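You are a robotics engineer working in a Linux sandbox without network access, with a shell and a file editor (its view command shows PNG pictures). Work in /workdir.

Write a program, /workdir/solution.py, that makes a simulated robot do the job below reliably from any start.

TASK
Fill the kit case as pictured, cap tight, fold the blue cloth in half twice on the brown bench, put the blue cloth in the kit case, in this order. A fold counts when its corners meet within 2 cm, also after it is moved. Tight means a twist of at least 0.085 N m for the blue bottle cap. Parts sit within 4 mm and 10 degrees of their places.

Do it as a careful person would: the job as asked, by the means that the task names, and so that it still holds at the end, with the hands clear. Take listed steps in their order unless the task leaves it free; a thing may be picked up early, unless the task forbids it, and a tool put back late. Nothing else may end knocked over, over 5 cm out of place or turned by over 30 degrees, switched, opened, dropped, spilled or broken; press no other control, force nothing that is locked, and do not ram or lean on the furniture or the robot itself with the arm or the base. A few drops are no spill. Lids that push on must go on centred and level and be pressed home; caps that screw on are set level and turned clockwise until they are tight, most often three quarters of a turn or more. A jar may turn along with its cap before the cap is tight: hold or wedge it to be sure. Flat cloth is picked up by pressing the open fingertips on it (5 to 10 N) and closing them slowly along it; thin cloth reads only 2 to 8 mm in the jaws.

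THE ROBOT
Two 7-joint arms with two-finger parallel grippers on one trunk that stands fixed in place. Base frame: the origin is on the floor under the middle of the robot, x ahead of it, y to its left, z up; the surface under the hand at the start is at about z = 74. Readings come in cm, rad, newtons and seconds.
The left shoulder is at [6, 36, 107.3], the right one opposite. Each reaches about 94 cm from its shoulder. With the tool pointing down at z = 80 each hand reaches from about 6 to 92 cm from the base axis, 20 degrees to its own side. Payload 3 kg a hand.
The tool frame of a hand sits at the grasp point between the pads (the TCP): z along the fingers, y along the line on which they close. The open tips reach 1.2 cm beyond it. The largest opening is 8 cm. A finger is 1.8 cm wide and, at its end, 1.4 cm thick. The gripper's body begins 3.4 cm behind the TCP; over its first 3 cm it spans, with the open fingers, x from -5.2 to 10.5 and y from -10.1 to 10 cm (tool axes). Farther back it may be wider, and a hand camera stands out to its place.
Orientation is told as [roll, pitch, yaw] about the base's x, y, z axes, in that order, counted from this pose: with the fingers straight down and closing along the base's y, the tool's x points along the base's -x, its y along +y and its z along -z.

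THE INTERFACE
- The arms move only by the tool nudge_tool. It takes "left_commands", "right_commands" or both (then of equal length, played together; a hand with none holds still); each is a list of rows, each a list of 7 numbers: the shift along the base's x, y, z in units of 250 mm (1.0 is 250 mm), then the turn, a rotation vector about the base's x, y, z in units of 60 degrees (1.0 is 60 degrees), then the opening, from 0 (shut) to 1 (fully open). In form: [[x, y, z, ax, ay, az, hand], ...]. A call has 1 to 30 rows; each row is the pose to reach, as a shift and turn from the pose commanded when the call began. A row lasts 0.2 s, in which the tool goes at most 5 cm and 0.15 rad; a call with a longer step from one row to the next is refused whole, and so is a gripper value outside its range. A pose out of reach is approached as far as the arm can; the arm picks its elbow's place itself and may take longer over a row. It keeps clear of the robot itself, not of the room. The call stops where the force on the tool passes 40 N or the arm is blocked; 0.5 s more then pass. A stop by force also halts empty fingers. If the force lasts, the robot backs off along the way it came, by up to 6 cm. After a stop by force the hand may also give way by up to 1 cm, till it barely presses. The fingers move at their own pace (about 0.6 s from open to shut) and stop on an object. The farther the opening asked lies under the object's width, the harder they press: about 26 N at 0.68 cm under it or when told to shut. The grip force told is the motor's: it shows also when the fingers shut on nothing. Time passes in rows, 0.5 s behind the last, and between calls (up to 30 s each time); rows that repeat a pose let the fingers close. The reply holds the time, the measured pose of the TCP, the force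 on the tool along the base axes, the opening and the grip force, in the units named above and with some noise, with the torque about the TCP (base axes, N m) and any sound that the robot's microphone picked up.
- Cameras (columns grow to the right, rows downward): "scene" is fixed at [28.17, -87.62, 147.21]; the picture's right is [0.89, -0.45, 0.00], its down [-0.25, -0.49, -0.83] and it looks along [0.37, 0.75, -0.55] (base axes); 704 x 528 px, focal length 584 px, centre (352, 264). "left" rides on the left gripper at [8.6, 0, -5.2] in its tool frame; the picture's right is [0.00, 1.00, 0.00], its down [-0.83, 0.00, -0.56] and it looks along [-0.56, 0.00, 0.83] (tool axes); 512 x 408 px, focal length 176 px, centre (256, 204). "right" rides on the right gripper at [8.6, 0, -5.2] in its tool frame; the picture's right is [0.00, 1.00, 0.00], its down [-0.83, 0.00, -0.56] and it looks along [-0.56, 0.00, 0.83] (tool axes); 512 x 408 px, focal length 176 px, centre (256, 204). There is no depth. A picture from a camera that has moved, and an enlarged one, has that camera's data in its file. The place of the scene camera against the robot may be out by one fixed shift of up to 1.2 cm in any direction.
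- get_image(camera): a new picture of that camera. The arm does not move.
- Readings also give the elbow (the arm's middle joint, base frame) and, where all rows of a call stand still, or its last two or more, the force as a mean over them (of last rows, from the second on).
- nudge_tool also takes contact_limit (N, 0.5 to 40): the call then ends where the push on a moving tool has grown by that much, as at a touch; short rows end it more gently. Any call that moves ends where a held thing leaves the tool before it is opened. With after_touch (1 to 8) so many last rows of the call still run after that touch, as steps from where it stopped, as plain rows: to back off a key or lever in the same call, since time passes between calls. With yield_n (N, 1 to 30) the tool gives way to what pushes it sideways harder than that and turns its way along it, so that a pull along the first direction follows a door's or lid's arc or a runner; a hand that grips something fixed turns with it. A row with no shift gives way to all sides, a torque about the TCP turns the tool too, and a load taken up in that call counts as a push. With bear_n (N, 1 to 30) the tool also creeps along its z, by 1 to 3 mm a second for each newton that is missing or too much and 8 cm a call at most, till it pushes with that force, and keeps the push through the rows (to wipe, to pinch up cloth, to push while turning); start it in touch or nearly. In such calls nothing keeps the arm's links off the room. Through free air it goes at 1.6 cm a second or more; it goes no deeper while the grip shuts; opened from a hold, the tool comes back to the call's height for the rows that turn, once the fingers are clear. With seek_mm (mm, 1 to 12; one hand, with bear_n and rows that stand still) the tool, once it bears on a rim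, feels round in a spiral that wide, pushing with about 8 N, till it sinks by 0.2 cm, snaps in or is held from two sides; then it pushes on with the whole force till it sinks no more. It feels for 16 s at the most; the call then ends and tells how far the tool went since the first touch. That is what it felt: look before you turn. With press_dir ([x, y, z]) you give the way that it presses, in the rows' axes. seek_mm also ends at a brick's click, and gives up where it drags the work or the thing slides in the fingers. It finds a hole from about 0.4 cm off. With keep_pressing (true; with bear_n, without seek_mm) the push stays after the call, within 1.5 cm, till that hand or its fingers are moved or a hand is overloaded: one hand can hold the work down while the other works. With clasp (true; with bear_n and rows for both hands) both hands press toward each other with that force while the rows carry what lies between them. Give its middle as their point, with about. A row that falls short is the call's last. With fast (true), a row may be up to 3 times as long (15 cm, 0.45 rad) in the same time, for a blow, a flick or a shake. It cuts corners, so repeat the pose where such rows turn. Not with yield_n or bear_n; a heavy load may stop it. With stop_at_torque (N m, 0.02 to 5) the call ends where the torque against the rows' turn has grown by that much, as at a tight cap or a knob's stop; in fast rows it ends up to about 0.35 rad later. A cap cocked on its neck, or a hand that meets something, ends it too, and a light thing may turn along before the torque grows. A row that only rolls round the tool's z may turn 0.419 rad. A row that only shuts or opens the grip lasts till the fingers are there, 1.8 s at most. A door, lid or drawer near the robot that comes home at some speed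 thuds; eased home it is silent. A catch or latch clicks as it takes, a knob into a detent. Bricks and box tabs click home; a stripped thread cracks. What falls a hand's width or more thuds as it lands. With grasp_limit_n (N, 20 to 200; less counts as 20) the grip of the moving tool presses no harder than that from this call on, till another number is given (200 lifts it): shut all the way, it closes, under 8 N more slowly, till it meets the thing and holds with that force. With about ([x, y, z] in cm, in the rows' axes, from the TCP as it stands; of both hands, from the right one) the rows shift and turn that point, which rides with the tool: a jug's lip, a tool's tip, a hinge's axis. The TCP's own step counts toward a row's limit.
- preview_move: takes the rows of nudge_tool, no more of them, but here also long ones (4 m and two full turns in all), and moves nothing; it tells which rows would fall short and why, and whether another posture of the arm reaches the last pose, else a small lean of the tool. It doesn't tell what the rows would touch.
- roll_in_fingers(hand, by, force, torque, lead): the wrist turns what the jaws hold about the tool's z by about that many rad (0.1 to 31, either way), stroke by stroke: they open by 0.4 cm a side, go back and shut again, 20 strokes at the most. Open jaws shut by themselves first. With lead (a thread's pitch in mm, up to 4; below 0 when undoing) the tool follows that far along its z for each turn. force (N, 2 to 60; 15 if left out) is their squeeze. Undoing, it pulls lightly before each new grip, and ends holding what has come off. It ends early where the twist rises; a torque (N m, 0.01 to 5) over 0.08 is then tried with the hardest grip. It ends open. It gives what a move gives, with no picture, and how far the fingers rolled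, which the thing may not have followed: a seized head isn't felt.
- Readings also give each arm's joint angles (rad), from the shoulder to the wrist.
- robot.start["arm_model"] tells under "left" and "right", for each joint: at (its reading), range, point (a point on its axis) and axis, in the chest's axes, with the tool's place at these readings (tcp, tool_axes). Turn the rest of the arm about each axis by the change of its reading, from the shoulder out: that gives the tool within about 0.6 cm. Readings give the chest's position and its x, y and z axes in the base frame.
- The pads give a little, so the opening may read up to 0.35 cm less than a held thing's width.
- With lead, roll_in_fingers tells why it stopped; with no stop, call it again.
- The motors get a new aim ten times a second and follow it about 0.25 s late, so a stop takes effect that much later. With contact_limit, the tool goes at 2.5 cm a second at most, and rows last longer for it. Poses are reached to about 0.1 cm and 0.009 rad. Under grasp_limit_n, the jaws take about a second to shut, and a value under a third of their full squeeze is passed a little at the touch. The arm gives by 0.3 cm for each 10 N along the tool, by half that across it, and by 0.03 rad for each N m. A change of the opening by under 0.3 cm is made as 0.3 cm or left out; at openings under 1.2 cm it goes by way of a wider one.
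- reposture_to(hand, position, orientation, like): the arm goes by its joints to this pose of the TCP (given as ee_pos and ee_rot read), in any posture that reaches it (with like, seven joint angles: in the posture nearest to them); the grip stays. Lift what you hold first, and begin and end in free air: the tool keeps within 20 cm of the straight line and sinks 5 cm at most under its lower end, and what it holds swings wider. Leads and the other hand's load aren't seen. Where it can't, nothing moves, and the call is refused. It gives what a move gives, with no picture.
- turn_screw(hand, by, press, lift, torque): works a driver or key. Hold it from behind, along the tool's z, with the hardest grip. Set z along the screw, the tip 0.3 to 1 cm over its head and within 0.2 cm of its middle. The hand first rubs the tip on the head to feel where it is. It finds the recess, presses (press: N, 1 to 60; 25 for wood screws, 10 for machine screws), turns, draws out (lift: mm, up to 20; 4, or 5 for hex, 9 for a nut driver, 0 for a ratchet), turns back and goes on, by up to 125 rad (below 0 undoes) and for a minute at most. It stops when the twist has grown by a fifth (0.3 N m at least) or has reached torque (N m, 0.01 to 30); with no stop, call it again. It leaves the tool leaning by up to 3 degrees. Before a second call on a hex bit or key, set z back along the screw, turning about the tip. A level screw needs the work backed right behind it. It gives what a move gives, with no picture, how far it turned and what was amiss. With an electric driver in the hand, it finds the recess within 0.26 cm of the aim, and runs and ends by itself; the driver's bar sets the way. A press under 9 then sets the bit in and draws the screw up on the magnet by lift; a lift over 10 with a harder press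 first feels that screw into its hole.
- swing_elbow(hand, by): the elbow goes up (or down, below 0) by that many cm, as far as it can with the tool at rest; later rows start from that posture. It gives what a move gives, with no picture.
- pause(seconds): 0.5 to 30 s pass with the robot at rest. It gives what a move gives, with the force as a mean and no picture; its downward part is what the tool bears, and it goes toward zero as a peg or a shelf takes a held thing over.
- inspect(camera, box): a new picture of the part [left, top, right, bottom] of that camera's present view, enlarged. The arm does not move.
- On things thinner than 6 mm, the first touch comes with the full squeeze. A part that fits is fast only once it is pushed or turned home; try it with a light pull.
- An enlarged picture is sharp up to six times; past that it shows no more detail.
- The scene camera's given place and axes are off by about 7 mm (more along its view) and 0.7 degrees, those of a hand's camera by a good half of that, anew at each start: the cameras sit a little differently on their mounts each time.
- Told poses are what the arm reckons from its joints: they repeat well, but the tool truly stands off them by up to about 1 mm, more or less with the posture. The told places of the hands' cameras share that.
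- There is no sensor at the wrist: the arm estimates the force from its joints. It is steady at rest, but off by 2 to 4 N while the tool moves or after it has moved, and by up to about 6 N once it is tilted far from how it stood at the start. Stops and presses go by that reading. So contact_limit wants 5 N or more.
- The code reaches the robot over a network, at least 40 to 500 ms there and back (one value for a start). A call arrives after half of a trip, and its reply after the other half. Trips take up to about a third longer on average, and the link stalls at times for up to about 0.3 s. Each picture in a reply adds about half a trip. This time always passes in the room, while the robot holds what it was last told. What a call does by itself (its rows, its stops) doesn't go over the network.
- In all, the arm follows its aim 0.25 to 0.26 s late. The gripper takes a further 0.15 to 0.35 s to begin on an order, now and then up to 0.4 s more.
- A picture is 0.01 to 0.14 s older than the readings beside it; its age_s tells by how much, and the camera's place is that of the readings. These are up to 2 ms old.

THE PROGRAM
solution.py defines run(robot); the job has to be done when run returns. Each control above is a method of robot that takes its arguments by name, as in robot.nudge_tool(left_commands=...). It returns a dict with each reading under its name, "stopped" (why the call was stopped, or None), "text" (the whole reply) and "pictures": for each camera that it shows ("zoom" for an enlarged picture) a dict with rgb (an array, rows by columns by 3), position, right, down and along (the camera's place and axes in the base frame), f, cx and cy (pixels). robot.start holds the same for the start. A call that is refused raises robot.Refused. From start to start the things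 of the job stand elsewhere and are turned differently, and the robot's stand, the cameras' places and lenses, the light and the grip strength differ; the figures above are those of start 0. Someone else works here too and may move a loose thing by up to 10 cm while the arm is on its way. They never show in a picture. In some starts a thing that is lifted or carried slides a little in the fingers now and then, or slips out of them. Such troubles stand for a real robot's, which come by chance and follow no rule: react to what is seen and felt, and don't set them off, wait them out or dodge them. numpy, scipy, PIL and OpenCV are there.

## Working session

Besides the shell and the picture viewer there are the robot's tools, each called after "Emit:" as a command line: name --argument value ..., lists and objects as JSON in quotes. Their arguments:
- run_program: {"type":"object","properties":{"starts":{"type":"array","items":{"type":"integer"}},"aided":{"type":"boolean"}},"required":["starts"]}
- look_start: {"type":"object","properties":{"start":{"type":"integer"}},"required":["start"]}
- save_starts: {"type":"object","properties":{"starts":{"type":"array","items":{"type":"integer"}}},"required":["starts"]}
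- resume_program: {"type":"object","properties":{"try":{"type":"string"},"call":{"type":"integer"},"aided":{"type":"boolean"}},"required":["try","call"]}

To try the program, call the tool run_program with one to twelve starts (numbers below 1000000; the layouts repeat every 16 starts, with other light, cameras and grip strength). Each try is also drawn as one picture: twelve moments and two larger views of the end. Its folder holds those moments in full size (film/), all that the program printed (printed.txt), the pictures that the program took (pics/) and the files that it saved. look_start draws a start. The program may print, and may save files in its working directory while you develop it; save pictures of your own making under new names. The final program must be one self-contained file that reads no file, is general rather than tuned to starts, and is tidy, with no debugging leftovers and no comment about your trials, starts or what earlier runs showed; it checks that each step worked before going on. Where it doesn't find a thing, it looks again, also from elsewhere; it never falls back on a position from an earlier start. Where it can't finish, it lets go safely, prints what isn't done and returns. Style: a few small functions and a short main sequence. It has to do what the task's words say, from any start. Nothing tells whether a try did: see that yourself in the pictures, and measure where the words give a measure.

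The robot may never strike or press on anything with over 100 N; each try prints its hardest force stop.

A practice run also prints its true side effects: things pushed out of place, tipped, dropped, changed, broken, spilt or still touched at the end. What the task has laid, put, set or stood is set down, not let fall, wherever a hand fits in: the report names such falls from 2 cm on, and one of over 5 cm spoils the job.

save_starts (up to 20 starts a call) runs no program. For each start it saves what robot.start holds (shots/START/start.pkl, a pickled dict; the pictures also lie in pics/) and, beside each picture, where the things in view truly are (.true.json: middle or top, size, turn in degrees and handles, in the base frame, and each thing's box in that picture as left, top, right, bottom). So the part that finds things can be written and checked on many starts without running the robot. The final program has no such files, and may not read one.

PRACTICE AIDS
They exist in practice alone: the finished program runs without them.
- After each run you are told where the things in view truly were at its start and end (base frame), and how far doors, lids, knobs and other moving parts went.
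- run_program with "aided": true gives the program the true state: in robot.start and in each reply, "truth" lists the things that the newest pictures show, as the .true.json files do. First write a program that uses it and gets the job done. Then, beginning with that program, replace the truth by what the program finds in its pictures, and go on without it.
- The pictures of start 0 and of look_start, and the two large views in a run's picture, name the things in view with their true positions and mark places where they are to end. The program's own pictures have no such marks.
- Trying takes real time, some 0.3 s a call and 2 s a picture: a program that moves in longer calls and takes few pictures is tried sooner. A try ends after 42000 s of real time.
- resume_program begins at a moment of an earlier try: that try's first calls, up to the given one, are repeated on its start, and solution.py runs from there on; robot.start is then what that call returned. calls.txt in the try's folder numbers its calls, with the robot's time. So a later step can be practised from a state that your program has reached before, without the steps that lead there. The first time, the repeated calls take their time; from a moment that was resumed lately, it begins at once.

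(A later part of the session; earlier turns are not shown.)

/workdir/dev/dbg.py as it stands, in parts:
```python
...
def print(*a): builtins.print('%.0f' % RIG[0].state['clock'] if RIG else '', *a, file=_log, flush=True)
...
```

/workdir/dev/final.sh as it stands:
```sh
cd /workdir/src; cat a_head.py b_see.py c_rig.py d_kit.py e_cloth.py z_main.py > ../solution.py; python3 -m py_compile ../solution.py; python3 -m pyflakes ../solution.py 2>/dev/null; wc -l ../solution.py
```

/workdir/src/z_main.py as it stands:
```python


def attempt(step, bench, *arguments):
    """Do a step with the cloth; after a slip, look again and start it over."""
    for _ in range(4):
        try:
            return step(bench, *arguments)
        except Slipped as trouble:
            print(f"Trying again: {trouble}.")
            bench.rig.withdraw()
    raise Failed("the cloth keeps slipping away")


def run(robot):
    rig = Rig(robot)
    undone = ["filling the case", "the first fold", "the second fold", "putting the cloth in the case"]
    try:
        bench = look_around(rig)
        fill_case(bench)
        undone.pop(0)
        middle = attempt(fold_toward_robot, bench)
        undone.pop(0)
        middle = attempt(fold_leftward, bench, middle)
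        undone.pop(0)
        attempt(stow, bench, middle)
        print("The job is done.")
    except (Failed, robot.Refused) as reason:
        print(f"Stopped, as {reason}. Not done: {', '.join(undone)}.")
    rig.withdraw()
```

Emit:
resume_program --try "204_start399" --call 121

```text
start 399: the program ran to its end; ended at 248 s after 3 calls; force stops 0; side effects: kit cap is still touched; picture: runs/211_start399/film.png
truly, at the start (base frame, cm): silver dip bottle middle [58.3, 35.1, 77.6], turned 6.0 degrees; red polish pot middle [40.8, 33.1, 76.1], turned 111.0 degrees; round brush middle [58.0, 19.9, 79.2], turned 88.0 degrees; blue bottle cap middle [33.4, 16.9, 74.8], turned -130.0 degrees; white pot lid middle [25.6, 20.6, 74.5], turned 136.0 degrees; blue cloth middle [41.8, -2.0, 74.0], its own corners [[24.9, 12.4, 74.1], [27.4, -17.7, 74.1], [57.7, -15.8, 74.1], [55.2, 14.3, 74.1]], 100% lying open; brown bench top [54.0, -2.0, 74.0], turned -90.0 degrees; kit case top [36.0, -32.0, 74.4], turned -90.0 degrees; care kit leaflet middle [73.2, -14.8, 87.3], turned -95.0 degrees; brush block middle [58.0, 19.9, 75.2], turned -92.0 degrees; kit case middle [39.0, -32.0, 75.5], turned -90.0 degrees
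truly, at the end (base frame, cm): silver dip bottle middle [49.6, -25.5, 78.0], turned -77.0 degrees; red polish pot middle [40.8, 33.1, 76.1], turned 111.0 degrees; round brush middle [58.0, 19.9, 79.2], turned 88.0 degrees; blue bottle cap middle [49.6, -25.5, 81.0], turned -46.0 degrees; white pot lid middle [25.6, 20.6, 74.5], turned 136.0 degrees; blue cloth middle [41.8, -2.0, 74.0], its own corners [[24.9, 12.4, 74.1], [27.4, -17.7, 74.1], [57.7, -15.8, 74.1], [55.2, 14.3, 74.1]], 100% lying open; brown bench top [54.0, -2.0, 74.0], turned -90.0 degrees; kit case top [36.0, -32.0, 74.4], turned -90.0 degrees; kit case middle [39.0, -32.0, 75.5], turned -90.0 degrees; care kit leaflet middle [73.2, -14.8, 87.3], turned -95.0 degrees
ee_pos: [49.35, -25.58, 81.58] | contact_force: [0.1, -0.8, -2.2] | moment: [0.01, 0.22, -0.03] | width: 2.41 | finger_force: 32.8 | joint angles: [-0.585, 0.346, 0.719, 2.538, -0.593, 0.405, -1.785]
ee_pos: [49.61, -25.48, 81.55] | contact_force: [-0.6, 1.0, 20.0] | moment: [-0.27, 0.09, 0.03] | width: 2.41 | finger_force: 33.3 | joint angles: [-0.485, 0.326, 0.632, 2.538, -0.531, 0.384, -1.422]
```

```bash
cd /workdir; cat > solution.py <<'E'
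def run(robot):
    def show(r): print(" | ".join(l.replace("right_", "")[:110] for l in r["text"].splitlines() if not l.startswith("left") and any(k in l for k in ("ee_", "joint ang", "stop", "contact", "width", "finger_f", "heard", "reach"))))
    show(robot.start)
    show(robot.nudge_tool(right_commands=[[0, 0, 0, 0, 0, 0, 0]]))
    show(robot.nudge_tool(right_commands=[[0, 0, 0, 0, 0, 0, 0]] * 4, bear_n=20))
    show(robot.nudge_tool(right_commands=[[0, 0, 0, 0, 0, 0, 0]] * 4, bear_n=20))
    robot.inspect(camera="right", box=[176, 140, 336, 268]); robot.get_image(camera="scene")
E
```

```text
(no output)
```

Emit:
resume_program --try "204_start399" --call 120

```text
start 399: the program ran to its end; ended at 249 s after 5 calls; force stops 0; side effects: kit cap is still touched; picture: runs/212_start399/film.png
truly, at the start (base frame, cm): silver dip bottle middle [58.3, 35.1, 77.6], turned 6.0 degrees; red polish pot middle [40.8, 33.1, 76.1], turned 111.0 degrees; round brush middle [58.0, 19.9, 79.2], turned 88.0 degrees; blue bottle cap middle [33.4, 16.9, 74.8], turned -130.0 degrees; white pot lid middle [25.6, 20.6, 74.5], turned 136.0 degrees; blue cloth middle [41.8, -2.0, 74.0], its own corners [[24.9, 12.4, 74.1], [27.4, -17.7, 74.1], [57.7, -15.8, 74.1], [55.2, 14.3, 74.1]], 100% lying open; brown bench top [54.0, -2.0, 74.0], turned -90.0 degrees; kit case top [36.0, -32.0, 74.4], turned -90.0 degrees; care kit leaflet middle [73.2, -14.8, 87.3], turned -95.0 degrees; brush block middle [58.0, 19.9, 75.2], turned -92.0 degrees; kit case middle [39.0, -32.0, 75.5], turned -90.0 degrees
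truly, at the end (base frame, cm): silver dip bottle middle [49.5, -25.6, 78.0], turned -53.0 degrees; red polish pot middle [40.8, 33.1, 76.1], turned 111.0 degrees; round brush middle [58.0, 19.9, 79.2], turned 88.0 degrees; blue bottle cap middle [49.6, -25.6, 81.0], turned -22.0 degrees; white pot lid middle [25.6, 20.6, 74.5], turned 136.0 degrees; blue cloth middle [41.8, -2.0, 74.0], its own corners [[24.9, 12.4, 74.1], [27.4, -17.7, 74.1], [57.7, -15.8, 74.1], [55.2, 14.3, 74.1]], 100% lying open; brown bench top [54.0, -2.0, 74.0], turned -90.0 degrees; kit case top [36.0, -32.0, 74.4], turned -90.0 degrees; kit case middle [39.0, -32.0, 75.5], turned -90.0 degrees; care kit leaflet middle [73.2, -14.8, 87.3], turned -95.0 degrees
ee_pos: [49.36, -25.56, 81.61] | ee_rot: [-0.002, -0.003, 2.445] | contact_force: [0.2, -0.5, -2.7] | width: 4.0 | finger_force: 0.1 | joint angles: [-0.586, 0.346, 0.719, 2.538, -0.593, 0.403, -1.785]
ee_pos: [49.36, -25.58, 81.6] | ee_rot: [-0.002, -0.003, 2.445] | contact_force: [0.1, -0.8, -2.2] | width: 2.41 | finger_force: 33.4 | joint angles: [-0.585, 0.346, 0.719, 2.538, -0.593, 0.405, -1.785]
ee_pos: [49.48, -25.55, 81.56] | ee_rot: [-0.002, 0.0, 2.446] | contact_force: [-3.4, -1.9, 20.3] | width: 2.41 | finger_force: 32.1 | joint angles: [-0.578, 0.349, 0.71, 2.532, -0.602, 0.403, -1.778]
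ee_pos: [49.52, -25.54, 81.56] | ee_rot: [-0.002, 0.002, 2.446] | contact_force: [-2.8, -2.2, 18.4] | width: 2.41 | finger_force: 33.1 | joint angles: [-0.576, 0.351, 0.71, 2.532, -0.604, 0.403, -1.777]
```

```bash
cd /workdir && sh dev/final.sh && wc -l solution.py && cat src/a_head.py src/c_rig.py
```

```text
1245 ../solution.py
1245 solution.py
"""Fill the care kit case, fold the blue cloth twice and lay it in the case.

Lengths are in cm and angles in degrees, in the base frame, unless a name says otherwise.
"""
from collections import namedtuple
from contextlib import suppress
from itertools import product

import cv2
import numpy as np
from scipy.optimize import least_squares
from scipy.spatial.distance import cdist
from scipy.spatial.transform import Rotation

X, Y, Z = np.eye(3)
SIDE = {"left": 1, "right": -1}
BENCH, FLOOR, RIM = 74.0, 74.4, 77.0  # heights of the bench top and of the case's floor and rim
TIP = 1.2                             # fingertips beyond the tool point
HOVER = 89.0                          # tool height for close looks and for travel


class Failed(Exception):
    """A step could not be done."""


class Slipped(Failed):
    """A step went wrong in a way that a new attempt can mend."""


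# ---------------------------------------------------------------- geometry

def unit(v):
    return v / np.linalg.norm(v)


def at(p, z):
    return np.array([p[0], p[1], z], float)


def gap(p, q):
    return np.hypot(p[0] - q[0], p[1] - q[1])


def way(angle):
    return np.array([np.cos(np.radians(angle)), np.sin(np.radians(angle)), 0.0])


def bearing(v):
    return np.degrees(np.arctan2(v[1], v[0]))


def spin(axis, angle):
    return Rotation.from_rotvec(np.radians(angle) * axis)


def facing(yaw):
    """Fingers straight down, the camera looking along way(yaw), the jaws closing across it."""
    return spin(Z, yaw) * spin(Y, 180)


def pitch(direction, angle):
    """The turn that tips what is upright toward this direction."""
    return spin(np.cross(Z, direction), angle)


def shoulder(hand):
    return np.array([6.0, 36.0 * SIDE[hand], 0.0])


def azimuth(hand, p):
    return bearing(p - shoulder(hand))


def within_reach(hand, p):
    """The nearest point that is neither too near the shoulder nor too far from it."""
    away = at(p, 0) - shoulder(hand)
    return at(shoulder(hand) + unit(away) * np.clip(np.linalg.norm(away), 32, 82), p[2])


def lathe(*rings):
    """Points on a round body, given as (height, radius) pairs."""
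    return np.array([z * Z + r * way(a) for z, r in rings for a in range(0, 360, 10)])


def block(dx, dy, low, high):
    return np.array([(x, y, z) for x in (-dx, dx) for y in (-dy, dy) for z in (low, high)])


# grip: height of the tool point over the foot; shape: the piece of the thing that has the colour.
Thing = namedtuple("Thing", "width height grip colour shape")
THINGS = {
    "bottle": Thing(3.4, 7.2, 4.4, "white", lathe((4.65, 1.78), (5.05, 1.75), (7.25, 0.92))),
    "cap": Thing(2.45, 1.6, 1.45, "navy", lathe((0.0, 1.21), (1.55, 1.26))),
    "pot": Thing(3.9, 4.3, 4.05, "red", lathe((0.1, 1.99), (3.7, 2.0), (4.3, 1.8))),
    "lid": Thing(4.0, 1.0, 1.4, "white", lathe((0.15, 2.06), (1.02, 2.07))),
    "brush": Thing(1.25, 9.4, 6.5, "black", lathe((7.05, 0.59), (8.7, 0.74), (9.25, 0.58))),
    "foam": Thing(6.0, 2.8, None, "slate", block(2.95, 10.28, 0.4, 2.8)),
}
# Colours along the axis, as (colour, heights), that tell which way a fallen part points.
TAILS = {"bottle": (("white", (0.4, 0.8)), ("blue", (1.8, 2.5, 3.2, 3.9))),
         "brush": (("orange", (0.6, 1.5, 2.5, 3.5, 4.5, 5.2)),)}
# Half circles that show from the side: (height, radius, 0 for the near half or 180 for the far one, colour within).
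EDGES = {"bottle": ((0.1, 1.7, 0, "white"), (1.77, 1.72, 0, "blue"), (4.55, 1.72, 0, "white")),
         "cap": ((0.03, 1.22, 0, "navy"), (1.62, 1.22, 180, "navy")),
         "pot": ((0.05, 1.95, 0, "red"), (3.55, 1.95, 0, "red"), (4.37, 1.7, 0, "red"), (4.33, 1.75, 180, "red")),
         "lid": ((0.0, 2.0, 0, "white"), (1.03, 2.0, 180, "white")),
         "brush": ((0.0, 0.5, 0, "orange"), (6.0, 0.57, 0, "black"), (7.2, 0.6, 0, "black"), (9.4, 0.55, 180, "black"))}


# ---------------------------------------------------------------- the robot

LENS, LENS_AXES = (8.6, 0, -5.2), np.array([(0, 1, 0), (-0.83, 0, -0.56), (-0.56, 0, 0.83)])  # hand camera, in tool axes


class Rig:
    """Moves the hands to poses in the base frame and takes pictures with their cameras."""

    def __init__(self, robot):
        self.robot, self.state = robot, robot.start
        self.aim = {hand: (*self.pose(hand), 8.0) for hand in SIDE}
        self.sounds = ""
        self.mount = {hand: np.zeros(6) for hand in SIDE}
        self.grey = {hand: neutral(robot.start["pictures"][hand]["rgb"]) for hand in SIDE}

    def pose(self, hand):
        turn = Rotation.from_euler("xyz", self.state[hand + "_ee_rot"]) * facing(0)
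        return np.array(self.state[hand + "_ee_pos"]), turn

    def yaw(self, hand):
        """The hand's yaw, within the turn that its wrist has."""
        least = azimuth(hand, self.aim[hand][0]) - 135
        return least + (bearing(self.aim[hand][1].apply(Y)) - 90 - least) % 360

    def width(self, hand):
        return self.state[hand + "_width"]

    def sync(self, hand):
        """Take the measured pose as the commanded one; true while the hand presses on nothing."""
        self.aim[hand] = (*self.pose(hand), self.aim[hand][2])

    def move(self, paths, step=4.5, turn=0.14, rows=1, hold=0, **options):
        """Lead each hand through its (position, rotation, opening) points; None keeps a value. Tells of a stop."""
        tracks = {hand: [self.aim[hand]] for hand in paths}
        for points in zip(*paths.values()):
            legs = [(t[-1], [a if b is None else b for a, b in zip(t[-1], point)])
                    for t, point in zip(tracks.values(), points)]
            count = int(np.ceil(max(max(rows, np.linalg.norm(b[0] - a[0]) / step, (b[1] * a[1].inv()).magnitude() / turn)
                                    for a, b in legs)))
            for track, (a, b) in zip(tracks.values(), legs):
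                swing = (b[1] * a[1].inv()).as_rotvec()
                track += [(a[0] + k * (b[0] - a[0]), Rotation.from_rotvec(k * swing) * a[1], a[2] + k * (b[2] - a[2]))
                          for k in np.arange(1, count + 1) / count]
        tracks = {hand: track[1:] + track[-1:] * hold for hand, track in tracks.items()}
        for first in range(0, max(map(len, tracks.values())), 30):
            stopped = self.play({hand: track[first:first + 30] for hand, track in tracks.items()}, options)
            if stopped:
                return stopped
        return ""

    def play(self, tracks, options):
        commands = {}
        for hand, track in tracks.items():
            origin, turned, _ = self.aim[hand]
            commands[hand + "_commands"] = [
                np.r_[(p - origin) / 25, (r * turned.inv()).as_rotvec() * 3 / np.pi, np.clip(o / 8, 0, 1)].tolist()
                for p, r, o in track]
            self.aim[hand] = track[-1]
        self.state = self.robot.nudge_tool(**commands, **options)
        self.sounds += "".join(line for line in self.state["text"].splitlines() if line.startswith("heard"))
        short = "out of reach" in self.state["text"] and any(np.linalg.norm(self.pose(h)[0] - self.aim[h][0]) > 0.7 for h in tracks)
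        if self.state["stopped"] or "out of reach" in self.state["text"]:
            for hand in tracks:
                self.sync(hand)
        return self.state["stopped"] or ("out of reach" if short else "")

    def go(self, hand, position=None, rotation=None, opening=None, **options):
        return self.move({hand: [(position, rotation, opening)]}, **options)

    def travel(self, hand, position, yaw, opening=None):
        """Through free air: up first, then across, then down."""
        self.sync(hand)
        start = self.aim[hand][0]
        high = max(start[2], position[2])
        self.move({hand: [(at(start, max(start[2], min(high, HOVER))), None, None),
                          (within_reach(hand, at((start + position) / 2, high)), facing((self.yaw(hand) + yaw) / 2), None),
                          (at(position, max(position[2], min(high, HOVER + 4))), facing(yaw), opening),
                          (position, None, None)]}, step=3.5)

    def settle(self, hand, position, rotation):
        """Take out what the last move left of the way to this pose."""
        for _ in range(4):
            self.sync(hand)
            error = self.aim[hand][0] - position + 4 * (self.aim[hand][1].apply(Z) - rotation.apply(Z))
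            if np.linalg.norm(error) < 0.035 or self.go(hand, position, rotation, step=1):
                break

    def withdraw(self):
        """Open the fingers a little and lift both hands clear."""
        for hand in SIDE:
            self.sync(hand)
            position = self.aim[hand][0]
            if position[2] < HOVER:
                self.go(hand, opening=min(8, self.width(hand) + 1.5))
                self.go(hand, at(position, HOVER), step=2)

    def wandered(self, hand):
        return abs(self.state[hand + "_joint angles"][2]) > 0.5

    def choose(self, hand):
        """Leave the bench to this hand."""
        for each in SIDE:
            if each != hand or self.wandered(each):
                self.park(each)

    def park(self, hand):
        """Take the hand out of the other's way, and bring its elbow back up if it has wandered."""
        rest = at(shoulder(hand) + 38 * X + 23 * SIDE[hand] * Y, 100)
        if gap(rest, self.aim[hand][0]) > 1:
            self.travel(hand, rest, 0, 8)
        if self.wandered(hand):
            turn = np.radians(azimuth(hand, rest))
            with suppress(self.robot.Refused):
                self.state = self.robot.reposture_to(hand=hand, position=rest.tolist(), orientation=[0, 0, 0],
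                                                     like=[turn, -0.2, 0, 2.5, 0, 0.85, turn])
            self.sync(hand)

    def look(self, hand, target=None, half=7.0):
        """An enlarged picture: around the target, or else of all that lies short of the fingers."""
        box = [96, 0, 416, 255]
        if target is not None:
            position, rotation = self.pose(hand)
            ray = LENS_AXES @ (rotation.inv().apply(target - position) - LENS) - self.mount[hand][:3]
            u, v, w = self.robot.start["pictures"][hand]["f"] * at(ray, half) / max(ray[2], 5)
            w = np.clip(w, 43, 255)
            u, v = np.clip(256 + u, w, 512 - w), np.clip(204 + v, 0.797 * w, 408 - 0.797 * w)
            box = [int(u - w), int(v - 0.797 * w), int(u + w), int(v + 0.797 * w)]
        return View(self.robot.inspect(camera=hand, box=box)["pictures"]["zoom"], self.grey[hand], self.mount[hand])

    def calibrate(self, hand, name, place, stations):
        """Find how the hand's camera really sits by looking at one thing from stations (yaw, ahead, height)."""
        seen = []
        for yaw, ahead, z in stations:
            yaw = max(yaw, azimuth(hand, place) - 100)
            self.travel(hand, within_reach(hand, at(place + ahead * way(yaw), z)), yaw, 8)
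            seen.append(spot(self.look(hand, None if name == "foam" else place + 2 * Z), name, place))
        seen = [s for s in seen if s and not s.lying]
        mount, misfit = solve_mount(name, seen) if len(seen) > 2 else (None, np.inf)
        if misfit < 0.15:
            self.mount[hand] = mount
        return misfit < 0.15 and len(seen) > 3
```

```bash
cd /workdir && cat src/d_kit.py src/z_main.py
```

```text
# ---------------------------------------------------------------- finding the parts

PARTS = ("bottle", "cap", "pot", "lid", "brush")
HOLES = {"bottle": (6.5, 1.83), "pot": (-0.5, 2.0), "brush": (-7.0, 0.59)}  # place along the foam strip, radius
# Of each packed part: its hole, and a ring (height over the case's floor, radius) on which a colour then shows.
PACKED = {"bottle": ("bottle", (7.2, 0.3), "white"), "cap": ("bottle", (7.4, 0.3), "blue"), "pot": ("pot", (4.3, 1.7), "red"),
          "lid": ("pot", (4.3, 1.7), "white"), "brush": ("brush", (3.0, 0.3), "wood")}
REACH = 76.0      # from the shoulder, with the fingers down
LOW = 1.68        # least height of a slanting tool over the bench
MOUTHS = {"bottle": (4.49, 1.72, 0, "white"), "pot": (4.37, 1.7, 0, None)}  # the clearest edge of each in its hole
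FEELERS = sorted(((0.07 * i, 0.09 * j) for i in range(-6, 7) for j in (0, 1, -1) if not j or abs(i) < 3),
                 key=lambda feeler: np.hypot(feeler[0], 2.5 * feeler[1]))


def clearance(name):
    """So high a part is carried that it drags on nothing, however far it slides in the fingers."""
    return max(THINGS[name].height - THINGS[name].grip + TIP + 0.4, 1.9)


def box_gap(points, centre, yaw, back, front, half):
    """Signed distances from a rectangle that stands at centre and is turned by yaw."""
    along, across = (points - centre) @ way(yaw), (points - centre) @ way(yaw + 90)
    out = np.array([np.maximum(-back - along, along - front), abs(across) - half])
    return np.linalg.norm(np.maximum(out, 0), axis=0) + np.minimum(out.max(0), 0)


class Bench:
    """What has been seen on the bench."""

    def __init__(self, rig):
        self.rig = rig
        self.foam = None                 # latest sighting of the case's foam strip
        self.loose = dict.fromkeys(PARTS)  # places of the parts that are not yet in the case
        self.stand = None                # place of the brush's block
        self.blocked = []                # (place, yaw) with which the hand met something
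        self.tall = np.empty((0, 3))     # points covered by the leaflet and other big pale things
        self.bare = np.empty((0, 3))     # points with bare bench all around

    def find_case(self):
        for x, y in ((46, -32), (62, -32), (32, -32), (46, -12), (46, -50), (54, -25)):
            self.rig.travel("right", at((x, y), 104), 0, 8)
            self.foam = spot(self.rig.look("right"), "foam")
            if self.foam:
                return
        raise Failed("the kit case is not in sight")

    def measure_case(self):
        """Look at the foam strip from straight above."""
        self.rig.choose("right")
        for _ in range(4):
            before = self.foam
            self.rig.travel("right", at(before.place + 8 * way(before.yaw), 92), before.yaw, 8)
            self.foam = spot(self.rig.look("right"), "foam", before.place)
            if not self.foam:
                self.find_case()
            elif gap(self.foam.place, before.place) < 1:
                return
        raise Failed("the holes in the case cannot be made out")

    def hole(self, name):
        """The middle of the part's hole, on the case's floor."""
        return at(self.foam.place + HOLES[name][0] * way(self.foam.yaw + 90), FLOOR)

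    def packed(self):
        return {name: self.hole(name) for name in HOLES if name not in self.loose}

    def level(self, name, place):
        """The height of what a loose part rests on at this place: the foam, the case's floor, its block or the bench."""
        for back, height in ((3, BENCH + THINGS["foam"].height), (23.7, FLOOR)):
            if box_gap(place, self.foam.place, self.foam.yaw, back, 3, 10.3) < 0:
                return height
        return BENCH + 0.5 * (name == "brush" and self.stand is not None and gap(place, self.stand) < 2)

    def shows_packed(self, name):
        (hole, ring, colour), view = PACKED[name], self.foam.view
        return np.mean(view.sample(view.masks[colour], self.hole(hole) + lathe(ring)) == 1) > 0.6

    def survey(self, hand, x, y):
        """Look down from a point given relative to the foam strip, and note what is there."""
        self.rig.travel(hand, within_reach(hand, at(self.foam.place + (x, y, 0), 104)), 0, 8)
        view, found = self.rig.look(hand), {}
        for name in self.loose:
            taken = [*found.values(), *self.packed().values()]
            fresh = [s for level in (BENCH, FLOOR, BENCH + THINGS["foam"].height)[:1 + 2 * (y < 20)] for s in sightings(view, name, level)
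                     if self.level(None, s.place) == level and all(gap(s.place, p) > 2.5 for p in taken)]
            if fresh:
                found[name] = min(fresh, key=lambda s: s.error).place
        self.loose.update(found)
        if hand == "left":
            grid = np.stack(np.meshgrid(np.arange(15, 100.0), np.arange(-10, 70.0), BENCH, indexing="ij"), -1)[:, :, 0]
            pale = cv2.medianBlur(np.uint8(view.sample(view.masks["pale"], grid) == 1), 5)
            brown = np.uint8(view.sample(view.brown, grid) == 1)
            self.tall = np.r_[self.tall, grid[cv2.morphologyEx(pale, cv2.MORPH_OPEN, np.ones((9, 9))) > 0]]
            self.bare = np.r_[self.bare, grid[cv2.erode(brown, np.ones((7, 7)), borderValue=0) > 0]]
        return found

    def search(self, name):
        for hand, x, y in (("left", -12, 58), ("left", 6, 58), ("left", -19, 42), ("left", -5, 36), ("left", -3, 72),
                           ("left", 14, 48), ("right", -14, 28), ("right", -12, 0), ("right", 2, 14), ("right", 2, -12)):
            self.rig.choose(hand)
            if name in self.survey(hand, x, y):
                return self.loose[name]
        raise Failed(f"the {name} is not in sight")

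    def obstacles(self, name):
        """(points, radius, height) of everything but the named part."""
        things = [(p, THINGS[k].width / 2, THINGS[k].height + 0.5) for k, p in {**self.loose, **self.packed()}.items()
                  if k != name and p is not None]
        case = posed(np.array([(x, y, 0.0) for x in np.linspace(-22, 1.5, 9) for y in np.linspace(-9, 9, 7)]),
                     self.foam.place, self.foam.yaw)
        return things + [(self.stand, 3.2, 2.5), (case, 2.3, RIM - BENCH), (self.tall, 0, 30)]

    def room(self, name, place, yaw):
        """The least gap between a hand that holds the part here and the things around."""
        thing, gaps = THINGS[name], [2.5]
        for points, radius, height in self.obstacles(name):
            boxes = [(1.2, 1.2, thing.width / 2 + 3.4)] * (height > thing.grip - 1.5)
            boxes += [(3.5, 3.5, 10.1), (10.5, 0, 3)] * (height > thing.grip + 3)
            gaps += [np.min(box_gap(points, place, yaw, *box), initial=9) - radius for box in boxes]
        return min(gaps)

    def best_yaw(self, hand, name, place):
        liked = azimuth(hand, place) + 20
        return max(liked + np.arange(-105, 121, 15), key=lambda yaw: self.room(name, place, yaw) - abs(yaw - liked) / 200
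                   - 3 * sum(gap(p, place) < 2 and abs(y - yaw) < 20 for p, y in self.blocked))

    def free_place(self, name, hands, margin, reach=REACH):
        """A bare spot that these hands reach, if possible with this margin to things and to the bench's edge."""
        spots = np.unique(self.bare, axis=0)
        if not len(spots):
            raise Failed(f"there is no room to set the {name} down")
        free = [cdist(spots, np.atleast_2d(points)).min(1, initial=99) - radius for points, radius, _ in self.obstacles(name)]
        merit = np.min(free, 0).clip(max=margin) + 0.2 * (spots[:, 0] - spots[:, 0].min()).clip(max=9)
        for hand in hands:
            away = np.linalg.norm((spots - shoulder(hand))[:, :2], axis=1)
            merit -= 5 * (away - reach + 1).clip(0) + (REACH + 29 - reach - away).clip(0) + away / 100
        return spots[merit.argmax()]

    def route(self, name, start, goal, yaws, free):
        """A way for the carried part's foot, as points and yaws: around other things rather than over them."""
        thing, routes, obstacles = THINGS[name], [], self.obstacles(name)[:-1]
        count, front = 3 + int(gap(start, goal) / 2 + abs(yaws[1] - yaws[0]) / 60), self.foam.place[0] - 24
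        yaws, along = np.linspace(*yaws, count), np.linspace(0, 1, count)
        for share, aside in product((0.2, 0.4), (0, 5, -5, 10, -10, 15, -15)):
            points = start + np.outer(along, goal - start)
            points += np.outer(np.interp(along, (0, share, 1), (0, aside, 0)), way(bearing(goal - start) + 90))
            heights = np.full(count, free)
            for (k, point), (others, radius, height) in product(enumerate(points), obstacles):
                for box, need in (((3.5, 3.5, thing.width / 2 + 3), height + (free if height <= 3 else 1.9)),
                                  ((5, 5, 12), height - thing.grip - 2.4), ((12, 0, 5), height - thing.grip - 2.4)):
                    if need > heights[k] and box_gap(others, point, yaws[k], *box).min() < radius:
                        heights[k] = need
            astray = abs(points[:, 0] - points[:, 0].clip(min(front, start[0], goal[0]), max(start[0], goal[0]))).max()
            points[:, 2] = [BENCH + (heights - 1.5 * abs(np.arange(count) - k)).max() for k in range(count)]
            routes.append((points[:, 2].sum() + 0.3 * abs(aside) + 50 * astray, points))
        return [points for _, points in sorted(routes, key=lambda route: route[0])], yaws

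    def locate(self, hand, name):
        """Hover over the part and measure it; gives the sighting and the yaw to take it with, or None."""
        place, yaw = self.loose[name], self.best_yaw(hand, name, self.loose[name])
        middle, swings = place + 0.6 * THINGS[name].height * Z, [0, -70, 70]
        for _ in range(6):
            least = azimuth(hand, place) - 90
            ahead = 3 * way(yaw) * (cdist([place], self.tall).min(initial=99) > 14)
            self.rig.travel(hand, within_reach(hand, at(middle + ahead, HOVER)), np.clip(yaw + swings[0], least, least + 240), 8)
            view = self.rig.look(hand, middle, 12 if swings[0] else 8)
            seen = spot(view, name, place, self.level(name, place))
            if not seen:
                swings.pop(0)
                if swings:
                    continue
                break
            self.loose[name], place, before = seen.place, seen.place, middle
            middle = place + 0.6 * THINGS[name].height * (way(seen.yaw) if seen.lying else Z)
            yaw = least + (seen.yaw - least) % 180 if seen.lying else self.best_yaw(hand, name, place)
            if gap(middle, before) < 1.5:
                on_cloth = np.mean(view.sample(view.masks["blue"], place + lathe((0, 3))) == 1) > 0.4
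                return seen._replace(place=place + 0.15 * on_cloth * Z), yaw
        self.loose[name] = None
        return None


# ---------------------------------------------------------------- handling the parts

def keep(rig, hand, name):
    if not 0.4 * THINGS[name].width < rig.width(hand) < THINGS[name].width + 0.45 or "left the tool" in (rig.state["stopped"] or ""):
        raise Slipped(f"the {name} is not in the fingers")


def lower(rig, hand, z):
    """Go straight down to z or till something is touched; gives the height reached."""
    rig.go(hand, at(rig.aim[hand][0], z), step=0.25, contact_limit=6)
    return rig.pose(hand)[0][2]


def grasp(bench, hand, name, seen, yaw):
    """Shut the fingers on the part; gives its foot relative to the tool, in tool axes."""
    rig, thing = bench.rig, THINGS[name]
    goal = seen.place + (thing.grip * way(seen.yaw) + max(thing.width / 2, 1.35) * Z if seen.lying else thing.grip * Z)
    rig.travel(hand, within_reach(hand, at(goal, HOVER - 2)), yaw, thing.width + 2)
    if rig.move({hand: [(goal + above * Z, None, None) for above in (clearance(name) + 0.7, 0.2)]}, contact_limit=8):
        bench.blocked.append((seen.place, yaw))
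        raise Slipped(f"the hand cannot get at the {name}")
    rig.settle(hand, goal, facing(yaw))
    rig.go(hand, opening=0)
    keep(rig, hand, name)
    position, rotation = rig.pose(hand)
    return rotation.inv().apply(seen.place - position) * (1, 0, 1)


def carry(bench, hand, name, foot, place, yaw, free):
    """Carry the held part, with this much free under it, till its foot is over the place."""
    rig, goal = bench.rig, place - facing(yaw).apply(foot) + free * Z
    start = rig.aim[hand][0]
    routes, yaws = bench.route(name, start, goal, (rig.yaw(hand), yaw), free)
    reached = [gap(p, shoulder(hand)) for p in (start, goal)]
    points = min(routes, key=lambda route: not all(min(32, *reached) - 0.1 < gap(p, shoulder(hand)) < max(REACH, *reached) + 0.1 for p in route))
    points = points + foot[2] * Z
    lift = [(p, None, 0) for p in (start + 0.4 * Z, at(start, max(points[0, 2], start[2] + 0.4)))]
    stopped = rig.move({hand: lift + [(p, facing(y), 0) for p, y in zip(points[1:], yaws[1:])]}, step=2.6)
    keep(rig, hand, name)
    if "force" in stopped:
        raise Slipped(f"the way of the {name} is blocked")
    rig.settle(hand, goal, facing(yaw))
    keep(rig, hand, name)


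def check_hold(rig, hand, name, foot):
    """Look at the held part; gives the picture, the way from the tool to the part's foot, and its tilt if it shows."""
    position, rotation = rig.pose(hand)
    view = rig.look(hand, position - Z, 8)
    seen, tilt = see_held(view, name, position, position + rotation.apply(foot))
    return view, seen - position, tilt


def unload(rig, hand):
    """Draw back from a press till the hand barely touches."""
    rig.go(hand, rig.aim[hand][0] + 0.033 * max(rig.state[hand + "_contact_force"][2], 0) * Z)
    rig.sync(hand)


def let_go(rig, hand, name):
    """Open gently, back out along the fingers and rise."""
    width = THINGS[name].width
    rig.move({hand: [(None, None, width + more) for more in (-0.2, 0.3, 0.8, 1.5, 2)]})
    rig.sync(hand)
    clear = rig.aim[hand][0] - 5 * rig.aim[hand][1].apply(Z)
    rig.move({hand: [(clear, None, None), (at(clear, HOVER), None, None)]}, step=2)


def set_down(bench, hand, name, foot):
    """Stand the held part on a free spot that both hands reach, righting it if it has swung in the fingers."""
    rig, place = bench.rig, bench.free_place(name, SIDE, 8)
    yaw = bench.best_yaw(hand, name, place)
    carry(bench, hand, name, foot, place, yaw, clearance(name))
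    _, down, tilt = check_hold(rig, hand, name, foot)
    righting = pitch(way(yaw), np.clip(tilt, -25, 25) if tilt and abs(tilt) > 3.5 and name in HOLES else 0)
    goal = place - righting.apply(down)
    rig.go(hand, goal + 0.8 * Z, righting * facing(yaw), step=1)
    lower(rig, hand, goal[2] - 0.3)
    keep(rig, hand, name)
    let_go(rig, hand, name)
    bench.loose[name] = place


def quarter_turn(rig, hand, name, grip, yaw, toward, rest):
    """Take the part aslant and swing it so that its side toward the yaw (1) or away from it (-1) comes up."""
    first, sweep = 51 if toward > 0 else -32, np.interp(rest, (LOW, 2.4), (83, 90))
    level, slant, swung = (pitch(way(yaw), angle) * facing(yaw) for angle in (0, first, first - toward * sweep))
    rig.go(hand, opening=THINGS[name].width + 0.8, rows=3, hold=1)
    rig.move({hand: [(rig.aim[hand][0] + 0.2 * Z, level, None), (grip + 0.2 * Z, level, None), (None, slant, None)]}, step=1)
    rig.settle(hand, grip, slant)
    rig.go(hand, opening=0)
    rig.move({hand: [(grip + Z, slant, 0), (at(grip, BENCH + rest + 1.2), level, 0), (None, swung, 0)]}, step=1.5)
    keep(rig, hand, name)
    rig.go(hand, at(grip, BENCH + max(rest - 0.4 * (rest > 3), LOW)), step=0.12, contact_limit=6)


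def stand_up(bench, hand, name, seen, yaw):
    """Lay a fallen part in a clear spot and swing it upright, by way of its side if it is upside down."""
    rig, thing = bench.rig, THINGS[name]
    place, below = bench.free_place(name, [hand], 14, reach=64), grasp(bench, hand, name, seen, yaw) * Z
    toward = np.sign(way(yaw) @ way(seen.yaw)) if seen.lying else 1
    yaw, axis = azimuth(hand, place) - 90, max(thing.width / 2, LOW)
    carry(bench, hand, name, below, place, yaw, 2.5)
    lower(rig, hand, BENCH + below[2])
    if not seen.lying:
        high = max(thing.height / 2, LOW)
        quarter_turn(rig, hand, name, place + high * Z, yaw, 1, max(thing.width / 2 + 0.2, LOW))
        place = place + (high - thing.height + thing.grip) * way(yaw)
    quarter_turn(rig, hand, name, place + axis * Z, yaw, toward, max(thing.grip, LOW))
    let_go(rig, hand, name)
    bench.loose[name] = place


def fetch(bench, name):
    """Get the part upright into the right hand; gives its foot in tool axes."""
    fallen = False
    for _ in range(8):
        place = bench.search(name) if bench.loose[name] is None else bench.loose[name]
        reach = REACH + 4 * (gap(place, shoulder("left")) < 31)
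        use_left = gap(place, shoulder("right")) > reach or fallen and 31 < gap(place, shoulder("left")) < REACH - 6
        hand = "left" if use_left else "right"
        bench.rig.choose(hand)
        seen, yaw = bench.locate(hand, name) or (None, None)
        if seen is None:
            continue
        askew = seen.lying or upside_down(name, seen)
        if askew and (use_left or fallen):
            stand_up(bench, hand, name, seen, yaw)
        elif use_left:
            set_down(bench, hand, name, grasp(bench, hand, name, seen, yaw))
        elif not askew and gap(seen.place, shoulder(hand)) < reach + 1:
            return grasp(bench, hand, name, seen, yaw)
        fallen = askew and not (use_left or fallen)
    raise Failed(f"the {name} could not be picked up")


def seat(bench, name, foot, base, edge, height, depth):
    """Set the held part into or onto the thing with this edge, feeling around at this height till it sinks by depth."""
    rig, yaw = bench.rig, bench.foam.yaw + 90
    carry(bench, "right", name, foot, base + height * Z, yaw, clearance(name))
    for feelers in (FEELERS[:7], FEELERS):
        view, down, tilt = check_hold(rig, "right", name, foot)
        base, clearly = see_seat(view, [edge], base)
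        if tilt is None or abs(tilt) > (5 if name in HOLES else 12) or clearly < 0.25:
            break
        middle = base + height * Z - down
        brim = middle[2]
        for along, across in feelers:
            point = middle + along * way(yaw) + across * way(yaw + 90) + 0.5 * Z
            if rig.go("right", point, facing(yaw), contact_limit=8):
                break
            rig.settle("right", point, facing(yaw))
            reached = lower(rig, "right", middle[2] - depth - 0.5)
            keep(rig, "right", name)
            if reached < brim - 0.6 * depth:
                return True
            brim = np.clip(reached, brim, middle[2] + 0.25)
            rig.go("right", point)
        rig.go("right", rig.aim["right"][0] + 1.5 * Z)
    return False


def insert(bench, name, foot):
    """Stand the bottle, the pot or the brush in its hole."""
    depth = BENCH + THINGS["foam"].height - FLOOR
    return seat(bench, name, foot, bench.hole(name), (depth, HOLES[name][1], 0, None), depth, depth)


def put_on(bench, name, foot, depth):
    """Set the cap on the bottle or the lid on the pot."""
    jar = PACKED[name][0]
    return seat(bench, name, foot, bench.hole(jar), MOUTHS[jar], THINGS[jar].height, depth)


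def tight(rig):
    """Does the pressed cap resist a short turn with well over the twist asked for?"""
    return "torque" in rig.go("right", None, spin(Z, -6) * rig.aim["right"][1], rows=3, bear_n=22, stop_at_torque=0.13)


def screw_on(bench, name, foot):
    """Turn the cap home in strokes, pressing down so that the bottle does not turn along."""
    rig = bench.rig
    if not put_on(bench, name, foot, 0.9):
        return False
    start = at(rig.pose("right")[0], FLOOR + THINGS["bottle"].height + 0.4)
    for stroke in range(7):
        if stroke:
            rig.move({"right": [(None, facing(yaw), 4) for yaw in (35, 140)]}, turn=0.145)
            rig.settle("right", start - min(0.15 * stroke, 0.4) * Z, facing(140))
            rig.go("right", opening=0)
        rig.move({"right": [(None, None, 0)] * 4 + [(None, facing(yaw), 0) for yaw in (35, -70)]}, turn=0.145, bear_n=20)
        keep(rig, "right", name)
        done = stroke >= 2 and tight(rig) and tight(rig)
        unload(rig, "right")
        if done:
            return True
        rig.go("right", opening=4)
    raise Failed("the cap is not tight")


def press_on(bench, name, foot):
    """Press the lid onto the pot till it clicks."""
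    rig = bench.rig
    rig.sounds = ""
    if not put_on(bench, name, foot, 0.55):
        return False
    for force in (28, 30):
        if "snap" not in rig.sounds and "click" not in rig.sounds:
            rig.go("right", rows=12, bear_n=force)
            unload(rig, "right")
    return "snap" in rig.sounds or "click" in rig.sounds


def retake(bench, name):
    """Take up a part that has come to its place by a slip, so as to set it properly."""
    jar = PACKED[name][0]
    place = bench.hole(jar) + (name != jar) * (THINGS[jar].height - THINGS[name].height / 2) * Z
    return grasp(bench, "right", name, Sighting(0, place, 0, False, None, None), bench.foam.yaw + 90)


def pack(bench, name, put_home):
    """Fetch a part and put it home; after a slip, find it again and start over."""
    take = fetch
    for _ in range(14):
        try:
            foot = take(bench, name)
            home = put_home(bench, name, foot)
            if home:
                let_go(bench.rig, "right", name)
                bench.loose[name] = None
            else:
                set_down(bench, "right", name, foot)
        except Slipped as trouble:
            print(f"Trying again: {trouble}.")
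            bench.rig.withdraw()
            home, bench.loose[name] = False, None
        bench.measure_case()
        take = retake if bench.shows_packed(name) else fetch
        if home and take is retake:
            del bench.loose[name]
            return
    raise Failed(f"the {name} is not in its place")


def look_around(rig):
    """Find the case and the parts, and true up both hand cameras on them."""
    bench = Bench(rig)
    rig.park("left")
    for _ in range(3):
        bench.find_case()
        if rig.calibrate("right", "foam", bench.foam.place, ((-90, 4, 100), (-90, 1, 90), (0, 8, 91), (90, 1, 90), (90, 4, 100))):
            break
    bench.measure_case()
    rig.park("right")
    for _ in range(3):
        bench.survey("left", 6, 58)
        if rig.calibrate("left", "pot", bench.search("pot"), ((-45, -3, 97), (-90, 1, 91), (0, -6, 91), (90, 1, 91), (0, 6, 91))):
            break
    bench.stand = bench.search("brush")
    for name in PARTS:
        if bench.loose[name] is None:
            bench.search(name)
    return bench


def fill_case(bench):
    for name, finish in zip(PARTS, (insert, screw_on, insert, press_on, insert)):
        pack(bench, name, finish)


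def attempt(step, bench, *arguments):
    """Do a step with the cloth; after a slip, look again and start it over."""
    for _ in range(4):
        try:
            return step(bench, *arguments)
        except Slipped as trouble:
            print(f"Trying again: {trouble}.")
            bench.rig.withdraw()
    raise Failed("the cloth keeps slipping away")


def run(robot):
    rig = Rig(robot)
    undone = ["filling the case", "the first fold", "the second fold", "putting the cloth in the case"]
    try:
        bench = look_around(rig)
        fill_case(bench)
        undone.pop(0)
        middle = attempt(fold_toward_robot, bench)
        undone.pop(0)
        middle = attempt(fold_leftward, bench, middle)
        undone.pop(0)
        attempt(stow, bench, middle)
        print("The job is done.")
    except (Failed, robot.Refused) as reason:
        print(f"Stopped, as {reason}. Not done: {', '.join(undone)}.")
    rig.withdraw()
```

```bash
cd /workdir && ls; ls dev; cat dev/b.sh; ls -d runs/* 2>/dev/null | tail -20; ls -d */204* 
```

```text
__pycache__
dev
keep
pics
runs
shots
solution.py
src
start0
tmp
b.sh
c.sh
c1.sh
c2.sh
col.py
d.py
d2.py
d_kit_v12.py
dbc.py
dbg.py
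drop.py
drop2.py
e1.py
e10.py
e11.py
e12.py
e13.py
e14.py
e15.py
e2.py
e3.py
e4.py
e5.py
e6.py
e7.py
e8.py
e9.py
e_cloth_v1.py
e_cloth_v10.py
e_cloth_v11.py
e_cloth_v12.py
e_cloth_v2.py
e_cloth_v3.py
e_cloth_v4.py
e_cloth_v5.py
e_cloth_v6.py
e_cloth_v7.py
e_cloth_v8.py
e_cloth_v9.py
e_head.py
ed.py
f.sh
f1.py
f1p.py
f2.py
f3.py
f4.py
f5.py
f6.py
fallback_100.py
fallback_196.py
fallback_204.py
film.py
final.sh
full.py
g1.py
g2.py
grid.py
h0.py
h1.py
h10.py
h11.py
h12.py
h13.py
h14.py
h15.py
h16.py
h17.py
h2.py
h3.py
h4.py
h5.py
h6.py
h7.py
h8.py
h9.py
j.sh
k.sh
k1.py
k2.py
kit.py
l.sh
l2.sh
l8.py
last.py
lastn.py
lastp.py
ld.py
lib0.py
logs.sh
m.py
mk.py
multi.py
n1.py
n2.py
n3.py
n4.py
n5.py
nopic.py
o1.py
o2.py
o3.py
o4.py
o5.py
o6.py
o7.py
off.py
p1.py
pk.py
pn.py
pp.py
ps.py
r.py
r.sh
r1.py
rp.py
rs.sh
s1.py
s2.py
sh.py
sheet.py
side.py
st.py
sub.py
t.sh
t1.py
t2.py
t3.py
t4.py
t5.py
t_m.py
t_pk.py
t_pk2.py
t_w.py
t_w2.py
ta.py
table.py
tr.sh
u.py
u.sh
u1.py
v.py
vis.py
vs.py
w1.py
w2.py
w3.py
w4.py
w5.py
w6.py
z.py
cd /workdir/src; cat a_head.py b_see.py c_rig.py d_kit.py e_cloth.py z_main.py ../dev/dbg.py ../dev/dbc.py $(for f in "$@"; do echo ../dev/$f.py; done) > ../solution.py; python3 -m py_compile ../solution.py
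runs/204_start388
runs/204_start389
runs/204_start390
runs/204_start391
runs/204_start392
runs/204_start393
runs/204_start394
runs/204_start395
runs/204_start396
runs/204_start397
runs/204_start398
runs/204_start399
runs/205_start399
runs/206_start399
runs/207_start399
runs/208_start399
runs/209_start399
runs/210_start399
runs/211_start399
runs/212_start399
runs/204_start388
runs/204_start389
runs/204_start390
runs/204_start391
runs/204_start392
runs/204_start393
runs/204_start394
runs/204_start395
runs/204_start396
runs/204_start397
runs/204_start398
runs/204_start399
```

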